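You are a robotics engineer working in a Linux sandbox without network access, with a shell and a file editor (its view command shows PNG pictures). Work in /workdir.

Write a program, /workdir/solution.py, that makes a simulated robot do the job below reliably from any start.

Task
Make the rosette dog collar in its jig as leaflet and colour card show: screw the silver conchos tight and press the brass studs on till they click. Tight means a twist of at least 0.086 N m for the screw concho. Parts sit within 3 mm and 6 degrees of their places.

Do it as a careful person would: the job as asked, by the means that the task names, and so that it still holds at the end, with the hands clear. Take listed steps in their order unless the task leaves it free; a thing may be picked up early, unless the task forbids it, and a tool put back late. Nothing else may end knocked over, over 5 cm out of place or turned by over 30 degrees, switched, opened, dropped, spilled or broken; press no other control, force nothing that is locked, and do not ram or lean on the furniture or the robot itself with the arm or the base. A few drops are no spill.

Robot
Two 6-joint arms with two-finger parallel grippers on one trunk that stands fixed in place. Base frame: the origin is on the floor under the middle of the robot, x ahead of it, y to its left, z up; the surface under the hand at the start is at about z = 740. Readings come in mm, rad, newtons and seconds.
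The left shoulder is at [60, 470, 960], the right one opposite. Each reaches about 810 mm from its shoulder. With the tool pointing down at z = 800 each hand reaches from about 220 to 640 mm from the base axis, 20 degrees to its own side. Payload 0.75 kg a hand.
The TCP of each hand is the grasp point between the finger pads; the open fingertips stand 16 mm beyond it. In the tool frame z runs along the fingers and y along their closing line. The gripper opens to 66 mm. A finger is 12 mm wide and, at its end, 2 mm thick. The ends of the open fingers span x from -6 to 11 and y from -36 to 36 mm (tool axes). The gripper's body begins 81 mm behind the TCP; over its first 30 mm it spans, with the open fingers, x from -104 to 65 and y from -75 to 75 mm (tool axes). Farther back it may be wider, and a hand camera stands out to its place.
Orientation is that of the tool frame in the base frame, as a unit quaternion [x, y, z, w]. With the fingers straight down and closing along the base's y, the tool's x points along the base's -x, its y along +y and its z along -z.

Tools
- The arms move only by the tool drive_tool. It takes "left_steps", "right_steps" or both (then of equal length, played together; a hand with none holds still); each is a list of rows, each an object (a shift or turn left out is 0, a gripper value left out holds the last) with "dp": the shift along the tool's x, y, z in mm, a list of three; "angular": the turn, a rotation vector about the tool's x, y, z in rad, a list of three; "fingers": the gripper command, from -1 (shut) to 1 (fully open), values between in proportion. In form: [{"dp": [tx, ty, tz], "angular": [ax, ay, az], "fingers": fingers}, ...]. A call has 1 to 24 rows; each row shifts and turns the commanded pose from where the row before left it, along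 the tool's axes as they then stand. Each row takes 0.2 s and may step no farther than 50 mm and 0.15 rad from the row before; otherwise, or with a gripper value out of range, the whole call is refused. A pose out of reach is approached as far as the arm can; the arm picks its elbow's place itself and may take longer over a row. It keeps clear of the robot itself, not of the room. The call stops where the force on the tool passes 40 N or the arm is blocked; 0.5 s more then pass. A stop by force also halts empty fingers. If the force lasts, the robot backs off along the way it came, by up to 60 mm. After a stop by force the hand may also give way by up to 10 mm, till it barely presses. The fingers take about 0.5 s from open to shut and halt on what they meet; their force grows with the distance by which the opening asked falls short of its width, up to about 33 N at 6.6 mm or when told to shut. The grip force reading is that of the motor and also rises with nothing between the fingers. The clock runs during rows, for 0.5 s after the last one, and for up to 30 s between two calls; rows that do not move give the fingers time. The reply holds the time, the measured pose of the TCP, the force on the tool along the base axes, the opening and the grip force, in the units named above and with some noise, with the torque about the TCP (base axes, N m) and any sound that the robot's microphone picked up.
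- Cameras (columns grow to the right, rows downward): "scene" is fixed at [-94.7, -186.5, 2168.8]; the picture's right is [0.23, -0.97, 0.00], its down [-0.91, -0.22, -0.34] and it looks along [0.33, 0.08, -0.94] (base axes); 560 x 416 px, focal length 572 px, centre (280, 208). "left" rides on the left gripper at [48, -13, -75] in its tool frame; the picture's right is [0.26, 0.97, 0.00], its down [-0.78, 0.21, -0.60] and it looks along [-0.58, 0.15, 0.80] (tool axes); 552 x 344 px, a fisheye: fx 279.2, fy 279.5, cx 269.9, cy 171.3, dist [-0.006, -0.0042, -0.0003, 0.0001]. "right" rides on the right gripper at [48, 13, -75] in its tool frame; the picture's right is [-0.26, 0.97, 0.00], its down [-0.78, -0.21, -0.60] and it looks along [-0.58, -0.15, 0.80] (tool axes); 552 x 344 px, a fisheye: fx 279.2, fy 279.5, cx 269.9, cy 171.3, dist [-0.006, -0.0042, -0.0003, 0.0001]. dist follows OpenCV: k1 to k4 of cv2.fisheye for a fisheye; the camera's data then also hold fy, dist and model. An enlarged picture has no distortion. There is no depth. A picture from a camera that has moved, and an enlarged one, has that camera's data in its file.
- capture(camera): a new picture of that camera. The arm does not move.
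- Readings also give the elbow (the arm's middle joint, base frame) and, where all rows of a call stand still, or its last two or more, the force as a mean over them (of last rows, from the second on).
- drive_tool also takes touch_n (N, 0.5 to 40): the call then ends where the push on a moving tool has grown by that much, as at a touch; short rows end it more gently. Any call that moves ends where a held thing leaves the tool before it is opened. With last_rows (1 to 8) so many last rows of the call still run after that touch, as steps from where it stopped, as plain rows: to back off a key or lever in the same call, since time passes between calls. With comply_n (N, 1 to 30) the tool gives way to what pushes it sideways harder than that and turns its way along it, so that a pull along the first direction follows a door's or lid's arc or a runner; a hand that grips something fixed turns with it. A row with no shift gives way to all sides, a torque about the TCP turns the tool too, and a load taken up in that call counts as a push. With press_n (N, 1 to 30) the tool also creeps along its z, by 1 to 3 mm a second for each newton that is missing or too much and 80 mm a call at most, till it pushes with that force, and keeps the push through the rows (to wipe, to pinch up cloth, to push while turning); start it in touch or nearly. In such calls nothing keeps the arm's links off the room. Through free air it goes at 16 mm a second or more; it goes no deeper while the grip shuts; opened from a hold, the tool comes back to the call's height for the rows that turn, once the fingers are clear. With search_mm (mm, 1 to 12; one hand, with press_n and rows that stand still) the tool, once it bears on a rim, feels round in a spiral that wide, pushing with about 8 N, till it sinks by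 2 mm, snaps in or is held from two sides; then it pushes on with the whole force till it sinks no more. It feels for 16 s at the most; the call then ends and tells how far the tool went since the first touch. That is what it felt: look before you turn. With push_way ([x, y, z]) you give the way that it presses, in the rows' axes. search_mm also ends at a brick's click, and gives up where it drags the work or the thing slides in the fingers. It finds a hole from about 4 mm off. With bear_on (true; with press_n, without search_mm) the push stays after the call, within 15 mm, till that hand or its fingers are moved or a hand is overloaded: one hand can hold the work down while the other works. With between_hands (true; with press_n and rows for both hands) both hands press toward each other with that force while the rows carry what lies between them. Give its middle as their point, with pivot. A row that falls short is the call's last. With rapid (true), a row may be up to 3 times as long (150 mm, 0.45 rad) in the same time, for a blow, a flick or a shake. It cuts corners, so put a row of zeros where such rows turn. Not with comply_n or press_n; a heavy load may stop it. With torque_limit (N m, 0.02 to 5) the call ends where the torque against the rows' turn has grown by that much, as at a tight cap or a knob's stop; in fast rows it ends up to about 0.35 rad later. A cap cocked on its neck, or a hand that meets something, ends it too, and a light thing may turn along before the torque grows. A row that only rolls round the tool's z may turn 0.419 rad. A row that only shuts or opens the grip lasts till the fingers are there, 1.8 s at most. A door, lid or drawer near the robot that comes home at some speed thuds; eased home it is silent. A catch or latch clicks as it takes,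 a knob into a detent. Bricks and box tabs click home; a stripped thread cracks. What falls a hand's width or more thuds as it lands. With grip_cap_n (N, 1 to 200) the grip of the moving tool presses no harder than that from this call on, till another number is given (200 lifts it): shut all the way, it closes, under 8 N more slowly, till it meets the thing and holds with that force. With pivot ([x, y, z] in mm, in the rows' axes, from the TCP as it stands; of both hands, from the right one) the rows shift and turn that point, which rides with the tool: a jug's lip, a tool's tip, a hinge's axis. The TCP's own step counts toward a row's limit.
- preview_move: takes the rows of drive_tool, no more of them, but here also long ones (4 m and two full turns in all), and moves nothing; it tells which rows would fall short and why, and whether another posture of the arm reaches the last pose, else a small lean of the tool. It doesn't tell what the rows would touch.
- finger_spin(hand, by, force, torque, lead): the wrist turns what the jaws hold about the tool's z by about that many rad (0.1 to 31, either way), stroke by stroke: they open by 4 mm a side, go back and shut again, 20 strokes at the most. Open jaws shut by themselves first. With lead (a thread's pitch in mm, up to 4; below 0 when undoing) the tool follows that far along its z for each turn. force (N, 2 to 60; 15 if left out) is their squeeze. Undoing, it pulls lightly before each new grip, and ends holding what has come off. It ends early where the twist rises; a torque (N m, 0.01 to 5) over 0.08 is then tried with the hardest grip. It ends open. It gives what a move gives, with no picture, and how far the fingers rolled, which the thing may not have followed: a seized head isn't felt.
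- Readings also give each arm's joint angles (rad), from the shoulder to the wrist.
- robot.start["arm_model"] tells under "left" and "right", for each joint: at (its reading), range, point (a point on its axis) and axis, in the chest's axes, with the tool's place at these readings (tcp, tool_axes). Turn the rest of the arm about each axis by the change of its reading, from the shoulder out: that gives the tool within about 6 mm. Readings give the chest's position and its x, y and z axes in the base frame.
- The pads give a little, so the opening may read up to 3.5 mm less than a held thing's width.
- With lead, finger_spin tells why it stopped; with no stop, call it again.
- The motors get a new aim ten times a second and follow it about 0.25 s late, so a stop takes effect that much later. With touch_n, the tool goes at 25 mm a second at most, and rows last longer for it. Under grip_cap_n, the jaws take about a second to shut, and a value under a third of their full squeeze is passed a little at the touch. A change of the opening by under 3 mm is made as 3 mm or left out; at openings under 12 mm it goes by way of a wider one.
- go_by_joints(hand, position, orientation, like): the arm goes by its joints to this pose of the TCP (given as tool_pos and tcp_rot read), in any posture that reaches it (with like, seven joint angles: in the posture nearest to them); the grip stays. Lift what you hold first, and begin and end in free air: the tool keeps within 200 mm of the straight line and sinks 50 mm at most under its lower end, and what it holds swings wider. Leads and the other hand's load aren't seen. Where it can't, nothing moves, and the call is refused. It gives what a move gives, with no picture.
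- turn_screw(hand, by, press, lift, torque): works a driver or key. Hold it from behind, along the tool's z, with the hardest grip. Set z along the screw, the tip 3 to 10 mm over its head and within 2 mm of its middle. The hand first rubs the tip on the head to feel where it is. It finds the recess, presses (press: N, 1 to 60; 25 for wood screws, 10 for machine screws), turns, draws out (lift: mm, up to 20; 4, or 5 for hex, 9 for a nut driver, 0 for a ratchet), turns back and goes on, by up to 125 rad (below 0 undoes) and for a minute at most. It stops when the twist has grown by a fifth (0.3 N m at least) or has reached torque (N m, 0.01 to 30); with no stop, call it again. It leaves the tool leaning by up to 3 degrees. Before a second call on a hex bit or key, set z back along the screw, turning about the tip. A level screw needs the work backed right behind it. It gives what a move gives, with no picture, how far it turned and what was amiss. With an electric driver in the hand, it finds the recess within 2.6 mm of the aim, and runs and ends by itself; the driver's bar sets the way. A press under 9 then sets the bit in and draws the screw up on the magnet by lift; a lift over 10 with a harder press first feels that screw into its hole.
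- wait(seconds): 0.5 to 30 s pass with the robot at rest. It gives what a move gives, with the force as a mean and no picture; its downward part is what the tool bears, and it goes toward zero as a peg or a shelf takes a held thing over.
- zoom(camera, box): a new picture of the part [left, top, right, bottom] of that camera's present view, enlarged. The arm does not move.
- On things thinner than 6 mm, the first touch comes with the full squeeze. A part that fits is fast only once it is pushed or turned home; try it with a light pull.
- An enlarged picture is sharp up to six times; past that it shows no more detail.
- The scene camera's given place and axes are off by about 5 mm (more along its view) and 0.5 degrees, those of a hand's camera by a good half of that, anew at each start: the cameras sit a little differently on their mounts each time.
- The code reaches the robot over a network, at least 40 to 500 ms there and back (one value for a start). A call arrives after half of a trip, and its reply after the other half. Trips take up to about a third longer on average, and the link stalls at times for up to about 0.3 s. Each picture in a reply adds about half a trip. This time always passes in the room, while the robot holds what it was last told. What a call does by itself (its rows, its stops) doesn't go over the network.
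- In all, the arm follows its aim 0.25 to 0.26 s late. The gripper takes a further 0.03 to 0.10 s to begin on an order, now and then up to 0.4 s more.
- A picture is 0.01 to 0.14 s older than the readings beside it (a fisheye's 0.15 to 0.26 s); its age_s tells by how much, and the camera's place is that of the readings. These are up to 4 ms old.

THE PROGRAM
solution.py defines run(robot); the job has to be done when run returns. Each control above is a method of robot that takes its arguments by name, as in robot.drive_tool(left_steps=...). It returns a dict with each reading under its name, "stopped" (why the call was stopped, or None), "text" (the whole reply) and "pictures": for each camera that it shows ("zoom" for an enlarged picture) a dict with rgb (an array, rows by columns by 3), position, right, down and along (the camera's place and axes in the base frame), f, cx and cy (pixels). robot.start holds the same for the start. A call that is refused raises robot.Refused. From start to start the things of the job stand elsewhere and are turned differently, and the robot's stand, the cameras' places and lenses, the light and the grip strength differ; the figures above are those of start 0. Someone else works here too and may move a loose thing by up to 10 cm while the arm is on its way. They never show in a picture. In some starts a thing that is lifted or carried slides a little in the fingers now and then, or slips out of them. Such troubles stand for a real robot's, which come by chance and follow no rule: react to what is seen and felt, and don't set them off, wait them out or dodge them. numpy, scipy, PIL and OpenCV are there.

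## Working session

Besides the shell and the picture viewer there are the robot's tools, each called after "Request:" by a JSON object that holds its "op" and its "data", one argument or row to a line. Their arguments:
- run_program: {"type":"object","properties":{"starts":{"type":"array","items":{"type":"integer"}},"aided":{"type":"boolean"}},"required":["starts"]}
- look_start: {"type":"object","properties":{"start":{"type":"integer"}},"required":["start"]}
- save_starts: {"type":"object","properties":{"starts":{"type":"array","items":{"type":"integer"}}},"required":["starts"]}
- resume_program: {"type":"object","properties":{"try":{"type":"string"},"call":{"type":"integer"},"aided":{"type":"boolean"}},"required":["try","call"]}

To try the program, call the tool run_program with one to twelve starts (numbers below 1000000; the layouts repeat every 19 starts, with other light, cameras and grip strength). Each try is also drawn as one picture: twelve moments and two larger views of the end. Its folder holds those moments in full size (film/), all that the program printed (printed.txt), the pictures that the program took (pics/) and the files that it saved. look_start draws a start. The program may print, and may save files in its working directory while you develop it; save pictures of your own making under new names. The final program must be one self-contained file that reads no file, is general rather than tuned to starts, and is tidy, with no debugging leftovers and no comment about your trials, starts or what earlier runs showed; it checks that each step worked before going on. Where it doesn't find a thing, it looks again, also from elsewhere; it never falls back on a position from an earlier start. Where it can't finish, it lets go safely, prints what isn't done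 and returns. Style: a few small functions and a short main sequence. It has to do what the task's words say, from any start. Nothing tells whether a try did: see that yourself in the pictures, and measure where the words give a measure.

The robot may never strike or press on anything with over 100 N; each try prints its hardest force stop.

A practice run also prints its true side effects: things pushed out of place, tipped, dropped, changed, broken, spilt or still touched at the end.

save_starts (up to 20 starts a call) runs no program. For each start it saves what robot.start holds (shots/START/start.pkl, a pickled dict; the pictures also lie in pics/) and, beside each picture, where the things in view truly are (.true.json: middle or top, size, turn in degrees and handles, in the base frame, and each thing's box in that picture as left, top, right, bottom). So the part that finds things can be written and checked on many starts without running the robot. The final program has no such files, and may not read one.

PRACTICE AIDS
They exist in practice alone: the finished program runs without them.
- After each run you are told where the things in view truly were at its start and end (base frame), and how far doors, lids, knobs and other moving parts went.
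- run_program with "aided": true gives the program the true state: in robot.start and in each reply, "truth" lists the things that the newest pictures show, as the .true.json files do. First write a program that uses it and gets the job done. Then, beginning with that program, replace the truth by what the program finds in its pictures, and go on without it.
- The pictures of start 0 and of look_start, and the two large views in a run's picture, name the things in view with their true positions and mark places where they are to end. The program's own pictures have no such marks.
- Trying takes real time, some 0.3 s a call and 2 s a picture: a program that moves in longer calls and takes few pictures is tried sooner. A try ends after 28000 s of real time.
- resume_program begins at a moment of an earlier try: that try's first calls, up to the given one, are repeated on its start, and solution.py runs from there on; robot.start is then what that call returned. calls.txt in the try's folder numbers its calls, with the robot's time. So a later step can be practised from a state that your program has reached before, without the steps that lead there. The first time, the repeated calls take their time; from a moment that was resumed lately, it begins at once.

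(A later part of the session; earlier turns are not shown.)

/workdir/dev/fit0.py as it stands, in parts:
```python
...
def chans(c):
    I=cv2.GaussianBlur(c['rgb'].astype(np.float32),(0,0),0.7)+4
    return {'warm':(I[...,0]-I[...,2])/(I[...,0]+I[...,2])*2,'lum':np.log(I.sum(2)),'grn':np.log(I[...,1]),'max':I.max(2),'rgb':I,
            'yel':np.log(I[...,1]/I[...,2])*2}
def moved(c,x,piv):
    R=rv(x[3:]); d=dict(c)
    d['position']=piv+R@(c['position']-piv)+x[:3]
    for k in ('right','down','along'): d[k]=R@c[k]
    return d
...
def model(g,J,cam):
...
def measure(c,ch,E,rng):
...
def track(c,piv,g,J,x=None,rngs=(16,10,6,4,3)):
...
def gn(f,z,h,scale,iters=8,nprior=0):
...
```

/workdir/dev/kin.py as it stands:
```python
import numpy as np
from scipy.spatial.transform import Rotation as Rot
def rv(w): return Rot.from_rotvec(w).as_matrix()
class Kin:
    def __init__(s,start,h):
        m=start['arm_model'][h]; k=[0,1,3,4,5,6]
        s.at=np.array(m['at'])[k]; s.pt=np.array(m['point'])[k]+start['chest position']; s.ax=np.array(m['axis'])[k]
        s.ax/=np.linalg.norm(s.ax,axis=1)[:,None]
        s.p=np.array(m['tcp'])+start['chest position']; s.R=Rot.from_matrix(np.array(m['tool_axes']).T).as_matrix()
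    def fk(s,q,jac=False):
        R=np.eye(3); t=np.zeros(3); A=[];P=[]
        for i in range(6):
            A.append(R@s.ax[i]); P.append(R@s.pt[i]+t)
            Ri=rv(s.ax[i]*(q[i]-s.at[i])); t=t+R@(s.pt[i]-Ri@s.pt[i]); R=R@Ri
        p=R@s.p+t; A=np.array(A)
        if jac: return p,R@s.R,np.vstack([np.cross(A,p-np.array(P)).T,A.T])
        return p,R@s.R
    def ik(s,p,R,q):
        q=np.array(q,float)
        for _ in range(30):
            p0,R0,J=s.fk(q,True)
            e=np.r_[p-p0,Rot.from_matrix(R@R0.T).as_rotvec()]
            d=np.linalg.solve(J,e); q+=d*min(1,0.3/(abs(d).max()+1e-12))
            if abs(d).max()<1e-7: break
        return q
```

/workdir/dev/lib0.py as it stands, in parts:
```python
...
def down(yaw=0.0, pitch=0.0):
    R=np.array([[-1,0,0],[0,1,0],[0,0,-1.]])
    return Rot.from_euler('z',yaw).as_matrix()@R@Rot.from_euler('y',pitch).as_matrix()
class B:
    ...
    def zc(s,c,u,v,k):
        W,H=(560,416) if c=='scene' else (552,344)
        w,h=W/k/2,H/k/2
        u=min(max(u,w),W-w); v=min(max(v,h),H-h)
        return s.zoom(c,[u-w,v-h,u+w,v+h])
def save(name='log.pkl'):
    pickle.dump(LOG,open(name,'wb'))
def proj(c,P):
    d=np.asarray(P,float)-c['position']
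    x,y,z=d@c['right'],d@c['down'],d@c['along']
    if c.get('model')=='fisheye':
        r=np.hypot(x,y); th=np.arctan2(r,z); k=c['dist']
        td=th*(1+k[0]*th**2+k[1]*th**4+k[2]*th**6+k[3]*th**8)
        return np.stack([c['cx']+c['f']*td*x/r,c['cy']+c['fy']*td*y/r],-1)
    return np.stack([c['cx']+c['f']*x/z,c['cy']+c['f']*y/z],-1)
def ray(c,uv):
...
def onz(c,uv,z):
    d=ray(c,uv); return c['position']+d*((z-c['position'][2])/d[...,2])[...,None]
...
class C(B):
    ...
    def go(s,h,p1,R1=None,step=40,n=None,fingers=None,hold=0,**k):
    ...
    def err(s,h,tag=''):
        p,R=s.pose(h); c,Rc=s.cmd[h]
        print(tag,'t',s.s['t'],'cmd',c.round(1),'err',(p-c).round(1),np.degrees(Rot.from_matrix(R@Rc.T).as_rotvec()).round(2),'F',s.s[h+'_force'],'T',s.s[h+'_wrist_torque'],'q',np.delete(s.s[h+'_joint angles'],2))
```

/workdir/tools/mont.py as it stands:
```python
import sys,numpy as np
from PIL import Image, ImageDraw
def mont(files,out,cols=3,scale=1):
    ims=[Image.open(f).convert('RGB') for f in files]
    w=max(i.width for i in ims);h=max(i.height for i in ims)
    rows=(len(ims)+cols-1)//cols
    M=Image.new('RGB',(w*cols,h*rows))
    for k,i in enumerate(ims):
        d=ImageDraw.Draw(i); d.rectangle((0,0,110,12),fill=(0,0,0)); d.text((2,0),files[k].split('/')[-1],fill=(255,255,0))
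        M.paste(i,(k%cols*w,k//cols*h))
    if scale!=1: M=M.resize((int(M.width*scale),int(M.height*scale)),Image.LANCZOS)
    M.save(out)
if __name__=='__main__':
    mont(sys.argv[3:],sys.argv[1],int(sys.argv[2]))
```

View /tmp/m.png

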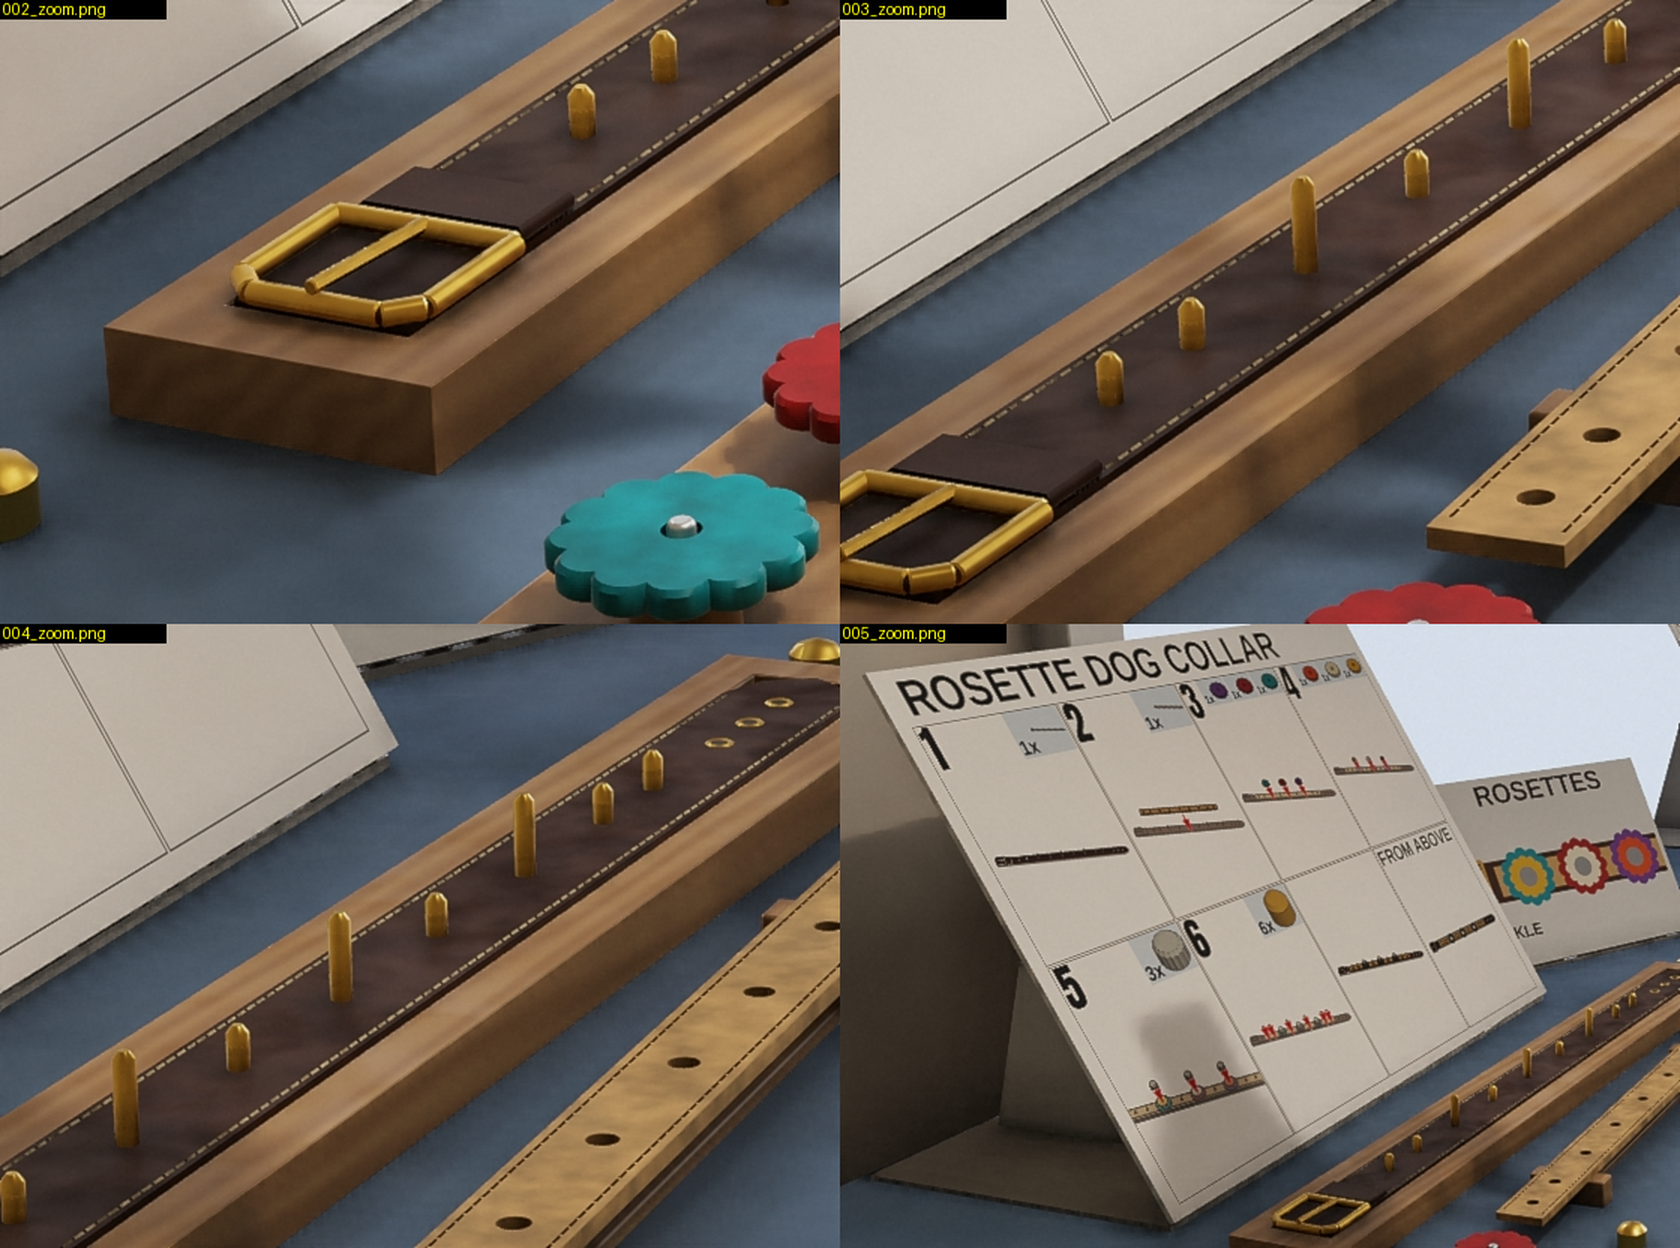

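```bash
cd /workdir; cat > /tmp/g.py <<'E'
import sys; sys.path.insert(0,'/workdir/dev')
from fit0 import *
Z=[r['pictures']['zoom'] for n,k,r in pickle.load(open('/workdir/runs/009_start2/log.pkl','rb')) if n=='zoom']
off=[(0,0),(840,0),(0,624),(840,624)]
px=lambda i,u,v:(np.array([u,v])-off[i]+0.5)/1.5-0.5
obs=[(0,'nb',436,474),(0,'nt',431,387),(0,'fb',111,414),(0,'ft',104,328),(2,'e',726,655)]
for i,y,b,t in [(0,152,(582,134),(581,86)),(0,125,(665,77),(663,32)),(1,152,(1110,400),(1109,353)),(1,125,(1192,345),(1191,299)),(1,85,(1305,268),(1302,178)),(1,42.5,(1417,193),(1416,151)),(1,0,(1520,123),(1518,41)),(1,-42.5,(1616,59),(1615,20)),(2,85,(127,1142),(124,1051)),(2,42.5,(238,1067),(237,1025)),(2,0,(342,997),(340,914)),(2,-42.5,(437,933),(436,895)),(2,-85,(526,873),(524,795)),(2,-125,(604,821),(603,785)),(2,-152,(654,787),(653,752))]:
    obs+=[(i,(y,0),*b),(i,(y,1),*t)]
def f(z):
    x=z[:6]; Jx,Jy,zr,zc,hl,hs,wo,y1,y0=z[6:]; r=[]
    for i,k,u,v in obs:
        P={'nb':[-wo,y1,740],'nt':[-wo,y1,zr],'fb':[wo,y1,740],'ft':[wo,y1,zr],'e':[wo,y0,zr]}[k] if isinstance(k,str) else [0,k[0],zc+k[1]*(hl if abs(k[0]) in (0,85) else hs)]
        r+=list(proj(moved(Z[i],x,Z[i]['position']),np.array(P)+[Jx,Jy,0])-px(i,u,v))
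    return np.r_[r,x[:3]/10,x[3:]/0.015]
z,r,sd=gn(f,[0]*6+[583,25,755,756,18,9,30,244,-265],[1e-3]*3+[1e-5]*3+[1e-3]*9,2,15,6)
print(z[:3],np.degrees(z[3:6]),z[6:],sd[6:]*0.5,r.std())
c=moved(Z[3],z[:6],Z[3]['position'])
bl=onz(c,px(3,1176,1221),741); br=onz(c,px(3,1545,995),741); d=ray(c,px(3,864,676)); e=(br-bl)/np.linalg.norm(br-bl)
tl=c['position']+d*((bl-c['position'])@e)/(d@e); print(bl,br,tl)
E
python3 /tmp/g.py
```

```text
[ 0.   -0.   -2.14] [ 0.47 -0.21 -0.07] [ 587.93    8.49  754.47  756.03   17.19    8.34   29.62  244.23 -264.52] [6.03 5.25 0.14 0.15 0.11 0.07 0.18 0.25 0.52] 0.3754392683426123
[671.11 223.79 741.  ] [ 676.8  -191.76  741.  ] [ 825.89  225.91 1000.3 ]
```

```bash
cd /workdir; cat > /tmp/h.py <<'E'
import sys; sys.path.insert(0,'/workdir/dev')
from fit0 import *
g,W,X=pickle.load(open('/tmp/G.pkl','rb'))
J=np.array([589,16,0.]); g=np.array([754.5,756,17.4,8.4,1.7,16.3,15,29.8,244.2,-265])
W=W[:17]; X=[track(c,p,g,J,x,rngs=(5,3,3))[0] for (c,p,_),x in zip(W,X)]
K=Kin(pickle.load(open('/workdir/shots/8/start.pkl','rb')),'left')
M=[]
for (c,p,l),x in zip(W,X):
    cc=moved(c,x,p); ok,m,n=measure(cc,chans(c),model(g,J,cc['position']),3); 
    q=np.delete(l['left_joint angles'],2); p0,R0,Jm=K.fk(q,True)
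    M.append((ok,m[ok],n[ok],cc['position'],Jm,R0,q,np.array(l['left_force'])))
    print(p,x[:3],np.degrees(x[3:]))
cache={}
def corr(z,i):
    ok,m,n,cp,Jm,R0,q,F=M[i]
    a2=q[1]+0.197; a3=q[1]+q[2]
    t5=Jm[2,4]/200; t3=Jm[2,2]/400; t2=Jm[2,1]/600; t4=Jm[2,3]/200
    dq=z[:6]-np.array([0,z[14]*t2,z[15]*t3,z[16]*t4,z[16]*t5,0])
    x=Jm@dq; x[:3]+=R0@z[6:9]; x[3:]+=R0@z[9:12]; return x
def f(z,pr):
    out=[]; gg=g.copy(); gg[5:7]=z[17:19]
    for i,((c,p,_),mm) in enumerate(zip(W,M)):
        key=(i,gg.tobytes())
        if key not in cache: cache[key]=np.array([e[0] for e in model(gg,J,mm[3])])[mm[0]]
        out.append(((proj(moved(c,corr(z,i),p),cache[key]+[z[12],z[13],0])-mm[1])*mm[2]).sum(1))
    return np.r_[np.concatenate(out),z[:17]/pr*2]
h=[1e-5]*6+[1e-3]*3+[1e-5]*3+[1e-3]*2+[1e-5]*3+[1e-3]*2
for name,pr in [('joints+mount',[.05]*6+[3]*3+[.005]*3+[20,20]+[1e-6]*3),('+sag',[.05]*6+[3]*3+[.005]*3+[20,20]+[.03]*3),('+sag+toolrot',[.05]*6+[5]*3+[.05]*3+[20,20]+[.03]*3)]:
    z,r,sd=gn(lambda z:f(z,np.array(pr)),[0]*17+[16.3,15],h,1.0,15,17)
    print(name,np.median(abs(r)),'\n dq',np.degrees(z[:6]),'mount',z[6:9],np.degrees(z[9:12]),'J',z[12:14],'sag',np.degrees(z[14:17]),z[17:])
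for i,x in enumerate(X):
    d=x-corr(z,i); print(d[:3]+[z[12],z[13],0],np.degrees(d[3:]),M[i][-1])
E
python3 /tmp/h.py
```

```text
[476.5 150.9 902.8] [ 1.19 -5.78  0.62] [-1.3  -0.73  3.03]
[498.8 102.8 862.4] [-0.28 -5.87  1.09] [-1.72 -0.45  2.87]
[537.4 100.7 832.1] [-0.73 -5.56  1.44] [-1.9  -0.29  2.66]
[577.1 100.4 812.5] [-1.1  -5.68  1.03] [-2.01 -0.24  2.64]
[580.9   1.2 812.1] [-1.31 -5.73  1.22] [-2.45  0.35  2.42]
[576.5  82.9 787.8] [-3.84 -9.08  0.36] [-2.48 -0.66  1.63]
[578.8  79.5 812. ] [ 0.85 -2.66 -1.03] [-1.15 -0.06  3.43]
[558.4 168.3 814.1] [-0.16 -5.12 -0.75] [-0.94 -1.25  2.95]
[556.9 172.4 795.4] [-1.61 -7.62 -0.17] [-1.6  -1.23  2.52]
[556.5 170.9 805.4] [ 1.7  -3.43 -0.61] [-0.88 -0.77  3.24]
[557.  172.2 797.8] [-1.45 -5.85  2.02] [-2.09 -0.55  2.46]
[450.   61.1 812.4] [-1.14 -5.83 -0.42] [-1.27 -1.44  3.13]
[397.9 102.3 881.9] [ -0.14 -11.61   0.21] [-0.3  -0.97  3.7 ]
[401.9 198.2 940.4] [ 2.05 -5.07 -2.85] [-1.   -1.76  2.92]
[497.7  99.6 842.6] [-0.74 -6.08  0.93] [-1.7  -0.79  2.85]
[578.5  60.3 806.8] [-1.8  -5.31  1.1 ] [-2.4  -0.14  2.38]
[578.6 102.6 789.8] [-2.03 -5.62  1.39] [-2.21 -0.47  2.42]
joints+mount 0.3638783393440458 
 dq [ 0.13  0.13  0.05 -0.32 -2.06  3.21] mount [ 3.04  0.43 -0.39] [-0.17  0.04 -0.03] J [3.73 3.76] sag [ 0.  0. -0.] [16.62 14.74]
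+sag 0.333937377261442 
 dq [ 0.    0.47 -1.07 -0.47 -2.06  3.16] mount [ 3.29  0.75 -0.09] [-0.09  0.15 -0.03] J [5.36 5.1 ] sag [-0.35  1.38 -0.87] [16.71 14.64]
+sag+toolrot 0.3323340145832759 
 dq [-0.    0.47 -1.08 -0.47 -2.06  1.6 ] mount [ 3.3   0.75 -0.06] [-0.1   0.16 -1.6 ] J [5.41 5.11] sag [-0.35  1.39 -0.87] [16.71 14.64]
[ 2.09 -0.    1.49] [-0.17  0.75  0.01] [-12.1   8.9   0.1]
[0.99 0.13 1.42] [-0.04  0.68  0.01] [-10.3   8.8   1.2]
[0.72 0.25 1.45] [-0.04  0.79 -0.1 ] [-13.4   9.5   1.9]
[ 0.59 -0.09  0.74] [ 0.03  0.78 -0.  ] [-13.8   8.7   3. ]
[0.81 0.05 0.85] [-0.03  0.9  -0.02] [-17.8  16.    3.2]
[ 0.17 -0.28  0.64] [0.12 0.48 0.01] [ 14.1 -13.1  -6. ]
[0.24 0.09 0.09] [-0.03  0.32 -0.12] [-16.5  10.1   2.1]
[0.73 0.   0.06] [-0.21  0.48 -0.12] [-11.7   7.1   0.7]
[ 0.41 -0.11  0.27] [-0.15  0.57 -0.05] [13.5 -8.2 -5. ]
[0.95 0.26 0.29] [-0.18  0.55 -0.1 ] [-10.2   5.   -2.5]
[ 0.24 -0.08  0.91] [0.11 0.61 0.01] [13.3 -8.  -6.5]
[-0.09  0.61  0.3 ] [-0.06  0.05  0.11] [-12.3  14.3   1.4]
[ 2.24 -3.32  1.3 ] [0.65 0.64 0.65] [-1.4  0.3 -7. ]
[ 1.68  0.27 -1.66] [-0.39  0.06 -0.14] [ 10.  -10.2  -1. ]
[ 0.49 -0.02  1.22] [-0.06  0.38 -0.01] [ 13.5 -12.2  -3.7]
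[0.26 0.39 0.54] [-0.07  0.64 -0.09] [-13.8  10.6   3.7]
[-0.07  0.15  0.65] [ 0.04  0.49 -0.05] [-14.    9.2   3.5]
```

```bash
cd /workdir
cat > dev/e5.py <<'E'
def run(robot):
    b=C(robot); h='right'
    b.go('left',[300,450,1000],down())
    p=np.array([440,-250,940.]); c=robot.start['pictures']['scene']; d=p-c['position']; az=np.arctan2(d[1],d[0])
    for a,f in ((az-np.pi/2,1),(az,-0.5)):
        b.go(h,p,down(a),fingers=f,hold=4); b.err(h)
        b.zc('scene',*proj(c,p+[0,0,75]),2.2)
        b.zc('scene',*proj(c,p+[0,0,22]),6)
    save()
E
cat dev/lib0.py dev/e5.py > solution.py
```

```text
(no output)
```

Request:
{"op": "run_program", "data": {
  "starts": [5],
  "aided": true
}}

```text
start 5: the program ran to its end; ended at 10 s after 7 calls; force stops 0; side effects: none; picture: runs/010_start5/film.png
truly, at the start (base frame, mm): face strap middle [507.0, -24.0, 756.0], turned -87.0 degrees; large leather rosette middle [502.0, 263.0, 760.0], turned -92.0 degrees; large leather rosette middle [500.0, 205.0, 760.0], turned -92.0 degrees; large leather rosette middle [504.0, 321.0, 760.0], turned -92.0 degrees; small leather rosette middle [440.0, 207.0, 760.0], turned -92.0 degrees; small leather rosette middle [444.0, 323.0, 760.0], turned -92.0 degrees; small leather rosette middle [442.0, 265.0, 760.0], turned -92.0 degrees; screw concho middle [639.0, -459.0, 745.0], turned -166.0 degrees; screw concho middle [481.0, -275.0, 745.0], turned 48.0 degrees; screw concho middle [586.0, -403.0, 745.0], turned 23.0 degrees; brass stud middle [396.0, 384.0, 746.0], turned 122.0 degrees; brass stud middle [386.0, 165.0, 746.0], turned -60.0 degrees; brass stud middle [405.0, 51.0, 746.0], turned 5.0 degrees; brass stud middle [392.0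, -58.0, 746.0], turned -111.0 degrees; brass stud middle [366.0, -107.0, 746.0], turned -123.0 degrees; brass stud middle [493.0, -208.0, 746.0], turned -87.0 degrees
truly, at the end (base frame, mm): face strap middle [507.0, -24.0, 756.0], turned -87.0 degrees; large leather rosette middle [502.0, 263.0, 760.0], turned -92.0 degrees; large leather rosette middle [500.0, 205.0, 760.0], turned -92.0 degrees; large leather rosette middle [504.0, 321.0, 760.0], turned -92.0 degrees; small leather rosette middle [440.0, 207.0, 760.0], turned -92.0 degrees; small leather rosette middle [444.0, 323.0, 760.0], turned -92.0 degrees; small leather rosette middle [442.0, 265.0, 760.0], turned -92.0 degrees; screw concho middle [639.0, -459.0, 745.0], turned -166.0 degrees; screw concho middle [481.0, -275.0, 745.0], turned 48.0 degrees; screw concho middle [586.0, -403.0, 745.0], turned 23.0 degrees; brass stud middle [396.0, 384.0, 746.0], turned 122.0 degrees; brass stud middle [386.0, 165.0, 746.0], turned -60.0 degrees; brass stud middle [405.0, 51.0, 746.0], turned 5.0 degrees; brass stud middle [392.0, -58.0, 746.0], turned -111.0 degrees; brass stud middle [366.0, -107.0, 746.0], turned -123.0 degrees; brass stud middle [493.0, -208.0, 746.0], turned -87.0 degrees
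 t 4.7 cmd [ 440. -250.  940.] err [-3.4  0.8  4.1] [0.25 0.06 0.45] F [-5.9, -3.4, 0.4] T [-0.22, 0.23, 0.08] q [0.527 0.311 1.543 0.005 1.288 0.934]
 t 9.4 cmd [ 440. -250.  940.] err [-1.3 -0.3  2.7] [ 0.16 -0.03 -0.21] F [-3.6, -0.6, 1.0] T [-0.17, 0.15, -0.04] q [ 0.525  0.314  1.541  0.002  1.285 -0.628]
```

```bash
cd /workdir; cat > /tmp/i.py <<'E'
import sys; sys.path.insert(0,'/workdir/dev')
from fit0 import *
ims=[];i=0
for n,k,r in pickle.load(open('/workdir/runs/010_start5/log.pkl','rb')):
    if n=='drive_tool': last=r
    if n=='zoom':
        c=r['pictures']['zoom']; p=np.array(last['right_tool_pos']); R=Rot.from_quat(last['right_tcp_rot']).as_matrix()
        ax=R[:,0] if i<2 else R[:,1]; s=2.4 if i%2==0 else 6.6; zc=-80 if i%2==0 else -22
        U,V=np.meshgrid((np.arange(800)-400)/s,(np.arange(600)-300)/s+zc)
        uv=proj(c,p+U[...,None]*ax+V[...,None]*R[:,2]).astype(np.float32)
        im=(255*(cv2.remap(c['rgb'],uv[...,0],uv[...,1],cv2.INTER_CUBIC)/255.)**0.6).astype(np.uint8)
        st=20 if i%2==0 else 10
        for u in range(-160,161,st):
            x=int(400+u*s); im[::4,x:x+1]=(255,0,0) if 0<=x<800 else 0; cv2.putText(im,str(u),(x,12),0,0.35,(255,255,0))
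        for v in range(-200,41,st):
            y=int(300+(v-zc)*s)
            if 0<=y<600: im[y,::4]=(255,0,0); cv2.putText(im,str(v),(0,y),0,0.35,(255,255,0))
        ims.append(im); i+=1
cv2.imwrite('/tmp/m.png',np.vstack([np.hstack(ims[:2]),np.hstack(ims[2:])])[...,::-1])
E
python3 /tmp/i.py
```

```text
(no output)
```

View /tmp/m.png

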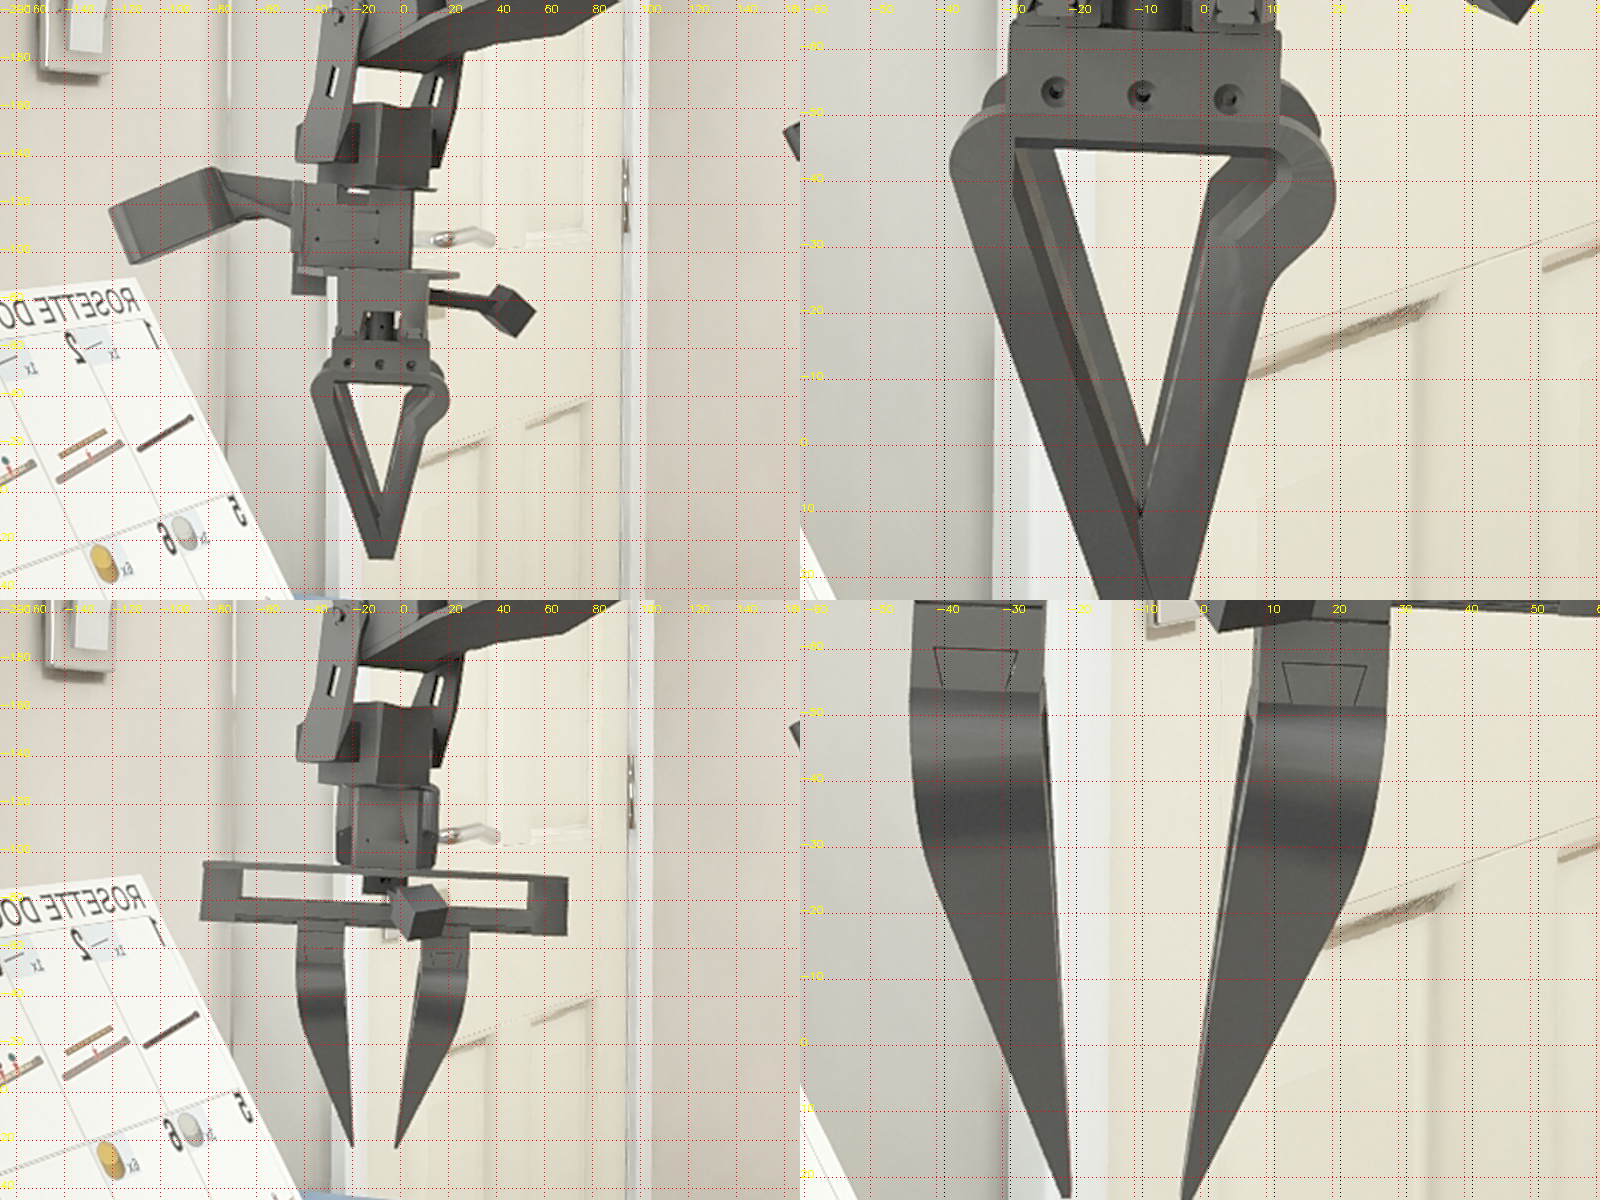

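```bash
cd /workdir && ls && cat dev/lib0.py && cat dev/kin.py
```

```text
dev
pics
runs
shots
solution.py
start0
tools
import numpy as np, pickle, cv2
from scipy.spatial.transform import Rotation as Rot
LOG=[]
def down(yaw=0.0, pitch=0.0):
    R=np.array([[-1,0,0],[0,1,0],[0,0,-1.]])
    return Rot.from_euler('z',yaw).as_matrix()@R@Rot.from_euler('y',pitch).as_matrix()
class B:
    def __init__(s,robot):
        s.r=robot; s.s=dict(robot.start)
    def call(s,name,**k):
        r=getattr(s.r,name)(**k)
        for a,b in r.items():
            if a!='pictures': s.s[a]=b
        LOG.append((name,k,r)); return r
    def pose(s,h):
        return np.array(s.s[h+'_tool_pos']),Rot.from_quat(s.s[h+'_tcp_rot']).as_matrix()
    def rows(s,h,dp,R1=None,step=40,n=None,fingers=None):
        p,R=s.pose(h)
        w=np.zeros(3) if R1 is None else Rot.from_matrix(R.T@R1).as_rotvec()
        n=n or int(max(1,np.ceil(np.linalg.norm(dp)/step),np.ceil(np.linalg.norm(w)/0.14)))
        rows=[]
        for i in range(n):
            Ri=R@Rot.from_rotvec(w*i/n).as_matrix()
            row={'dp':(Ri.T@np.asarray(dp,float)/n).tolist(),'angular':(w/n).tolist()}
            if fingers is not None: row['fingers']=fingers
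            rows.append(row)
        return rows
    def by(s,h,dp,R1=None,step=40,n=None,fingers=None,**k):
        rows=s.rows(h,dp,R1,step,n,fingers)
        for i in range(0,len(rows),24):
            r=s.call('drive_tool',**{h+'_steps':rows[i:i+24]},**k)
            if r['stopped']: print('STOP',r['stopped']); break
        return r
    def to(s,h,p1,R1=None,**k):
        return s.by(h,np.asarray(p1,float)-s.pose(h)[0],R1,**k)
    def show(s,h,tag=''):
        p,R=s.pose(h)
        print(tag,'t',s.s['t'],p,np.round(np.degrees(Rot.from_matrix(R@down().T).as_rotvec()),1),'F',s.s[h+'_force'],'T',s.s[h+'_wrist_torque'],'w',s.s[h+'_grip_width'],s.s[h+'_gripper_force'])
    def cap(s,c): return s.call('capture',camera=c)['pictures'][c]
    def zoom(s,c,box): return s.call('zoom',camera=c,box=[int(round(b)) for b in box])['pictures']['zoom']
    def zc(s,c,u,v,k):
        W,H=(560,416) if c=='scene' else (552,344)
        w,h=W/k/2,H/k/2
        u=min(max(u,w),W-w); v=min(max(v,h),H-h)
        return s.zoom(c,[u-w,v-h,u+w,v+h])
def save(name='log.pkl'):
    pickle.dump(LOG,open(name,'wb'))
def proj(c,P):
    d=np.asarray(P,float)-c['position']
    x,y,z=d@c['right'],d@c['down'],d@c['along']
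    if c.get('model')=='fisheye':
        r=np.hypot(x,y); th=np.arctan2(r,z); k=c['dist']
        td=th*(1+k[0]*th**2+k[1]*th**4+k[2]*th**6+k[3]*th**8)
        return np.stack([c['cx']+c['f']*td*x/r,c['cy']+c['fy']*td*y/r],-1)
    return np.stack([c['cx']+c['f']*x/z,c['cy']+c['f']*y/z],-1)
def ray(c,uv):
    uv=np.asarray(uv,float)
    x=(uv[...,0]-c['cx'])/c['f']; y=(uv[...,1]-c['cy'])/c.get('fy',c['f']); z=np.ones_like(x)
    if c.get('model')=='fisheye':
        td=np.hypot(x,y)+1e-12; th=td.copy(); k=c['dist']
        for _ in range(8): th=td/(1+k[0]*th**2+k[1]*th**4+k[2]*th**6+k[3]*th**8)
        x,y,z=x/td*np.sin(th),y/td*np.sin(th),np.cos(th)
    d=x[...,None]*np.asarray(c['right'])+y[...,None]*np.asarray(c['down'])+z[...,None]*np.asarray(c['along'])
    return d/np.linalg.norm(d,axis=-1,keepdims=True)
def onz(c,uv,z):
    d=ray(c,uv); return c['position']+d*((z-c['position'][2])/d[...,2])[...,None]
def top(c,z,x0,x1,y0,y1,s):
    X,Y=np.meshgrid(np.arange(x1,x0,-1/s),np.arange(y1,y0,-1/s),indexing='ij')
    uv=proj(c,np.stack([X,Y,np.full_like(X,z)],-1)).astype(np.float32)
    return cv2.remap(c['rgb'],uv[...,0],uv[...,1],cv2.INTER_LINEAR)
SH={'left':np.array([60,470,960.]),'right':np.array([60,-470,960.])}
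def lean(az,a):
    return down(az,-a)
def radial(h,p):
    d=np.asarray(p)[:2]-SH[h][:2]; return np.arctan2(d[1],d[0])
def wrist(h,p,R): return np.linalg.norm(np.asarray(p)-200*R[:,2]-SH[h])
class C(B):
    def __init__(s,robot):
        super().__init__(robot)
        s.cmd={h:s.pose(h) for h in SH}
    def go(s,h,p1,R1=None,step=40,n=None,fingers=None,hold=0,**k):
        p,R=s.cmd[h]; p1=np.asarray(p1,float); R1=R if R1 is None else R1
        w=Rot.from_matrix(R.T@R1).as_rotvec(); dp=p1-p
        n=n or int(max(1,np.ceil(np.linalg.norm(dp)/step),np.ceil(np.linalg.norm(w)/0.14)))
        rows=[]
        for i in range(n):
            Ri=R@Rot.from_rotvec(w*i/n).as_matrix()
            row={'dp':(Ri.T@dp/n).tolist(),'angular':(w/n).tolist()}
            if fingers is not None: row['fingers']=fingers
            rows.append(row)
        rows+=[{}]*hold
        for i in range(0,len(rows),24):
            r=s.call('drive_tool',**{h+'_steps':rows[i:i+24]},**k)
            if r['stopped'] or 'out of reach' in r['text']: print('STOP',r['stopped'],[l for l in r['text'].split('\n') if 'reach' in l]); break
        s.cmd[h]=(p1,R1); r['cmd']=(h,p1,R1)
        return r
    def err(s,h,tag=''):
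        p,R=s.pose(h); c,Rc=s.cmd[h]
        print(tag,'t',s.s['t'],'cmd',c.round(1),'err',(p-c).round(1),np.degrees(Rot.from_matrix(R@Rc.T).as_rotvec()).round(2),'F',s.s[h+'_force'],'T',s.s[h+'_wrist_torque'],'q',np.delete(s.s[h+'_joint angles'],2))
import numpy as np
from scipy.spatial.transform import Rotation as Rot
def rv(w): return Rot.from_rotvec(w).as_matrix()
class Kin:
    def __init__(s,start,h):
        m=start['arm_model'][h]; k=[0,1,3,4,5,6]
        s.at=np.array(m['at'])[k]; s.pt=np.array(m['point'])[k]+start['chest position']; s.ax=np.array(m['axis'])[k]
        s.ax/=np.linalg.norm(s.ax,axis=1)[:,None]
        s.p=np.array(m['tcp'])+start['chest position']; s.R=Rot.from_matrix(np.array(m['tool_axes']).T).as_matrix()
    def fk(s,q,jac=False):
        R=np.eye(3); t=np.zeros(3); A=[];P=[]
        for i in range(6):
            A.append(R@s.ax[i]); P.append(R@s.pt[i]+t)
            Ri=rv(s.ax[i]*(q[i]-s.at[i])); t=t+R@(s.pt[i]-Ri@s.pt[i]); R=R@Ri
        p=R@s.p+t; A=np.array(A)
        if jac: return p,R@s.R,np.vstack([np.cross(A,p-np.array(P)).T,A.T])
        return p,R@s.R
    def ik(s,p,R,q):
        q=np.array(q,float)
        for _ in range(30):
            p0,R0,J=s.fk(q,True)
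            e=np.r_[p-p0,Rot.from_matrix(R@R0.T).as_rotvec()]
            d=np.linalg.solve(J,e); q+=d*min(1,0.3/(abs(d).max()+1e-12))
            if abs(d).max()<1e-7: break
        return q
```

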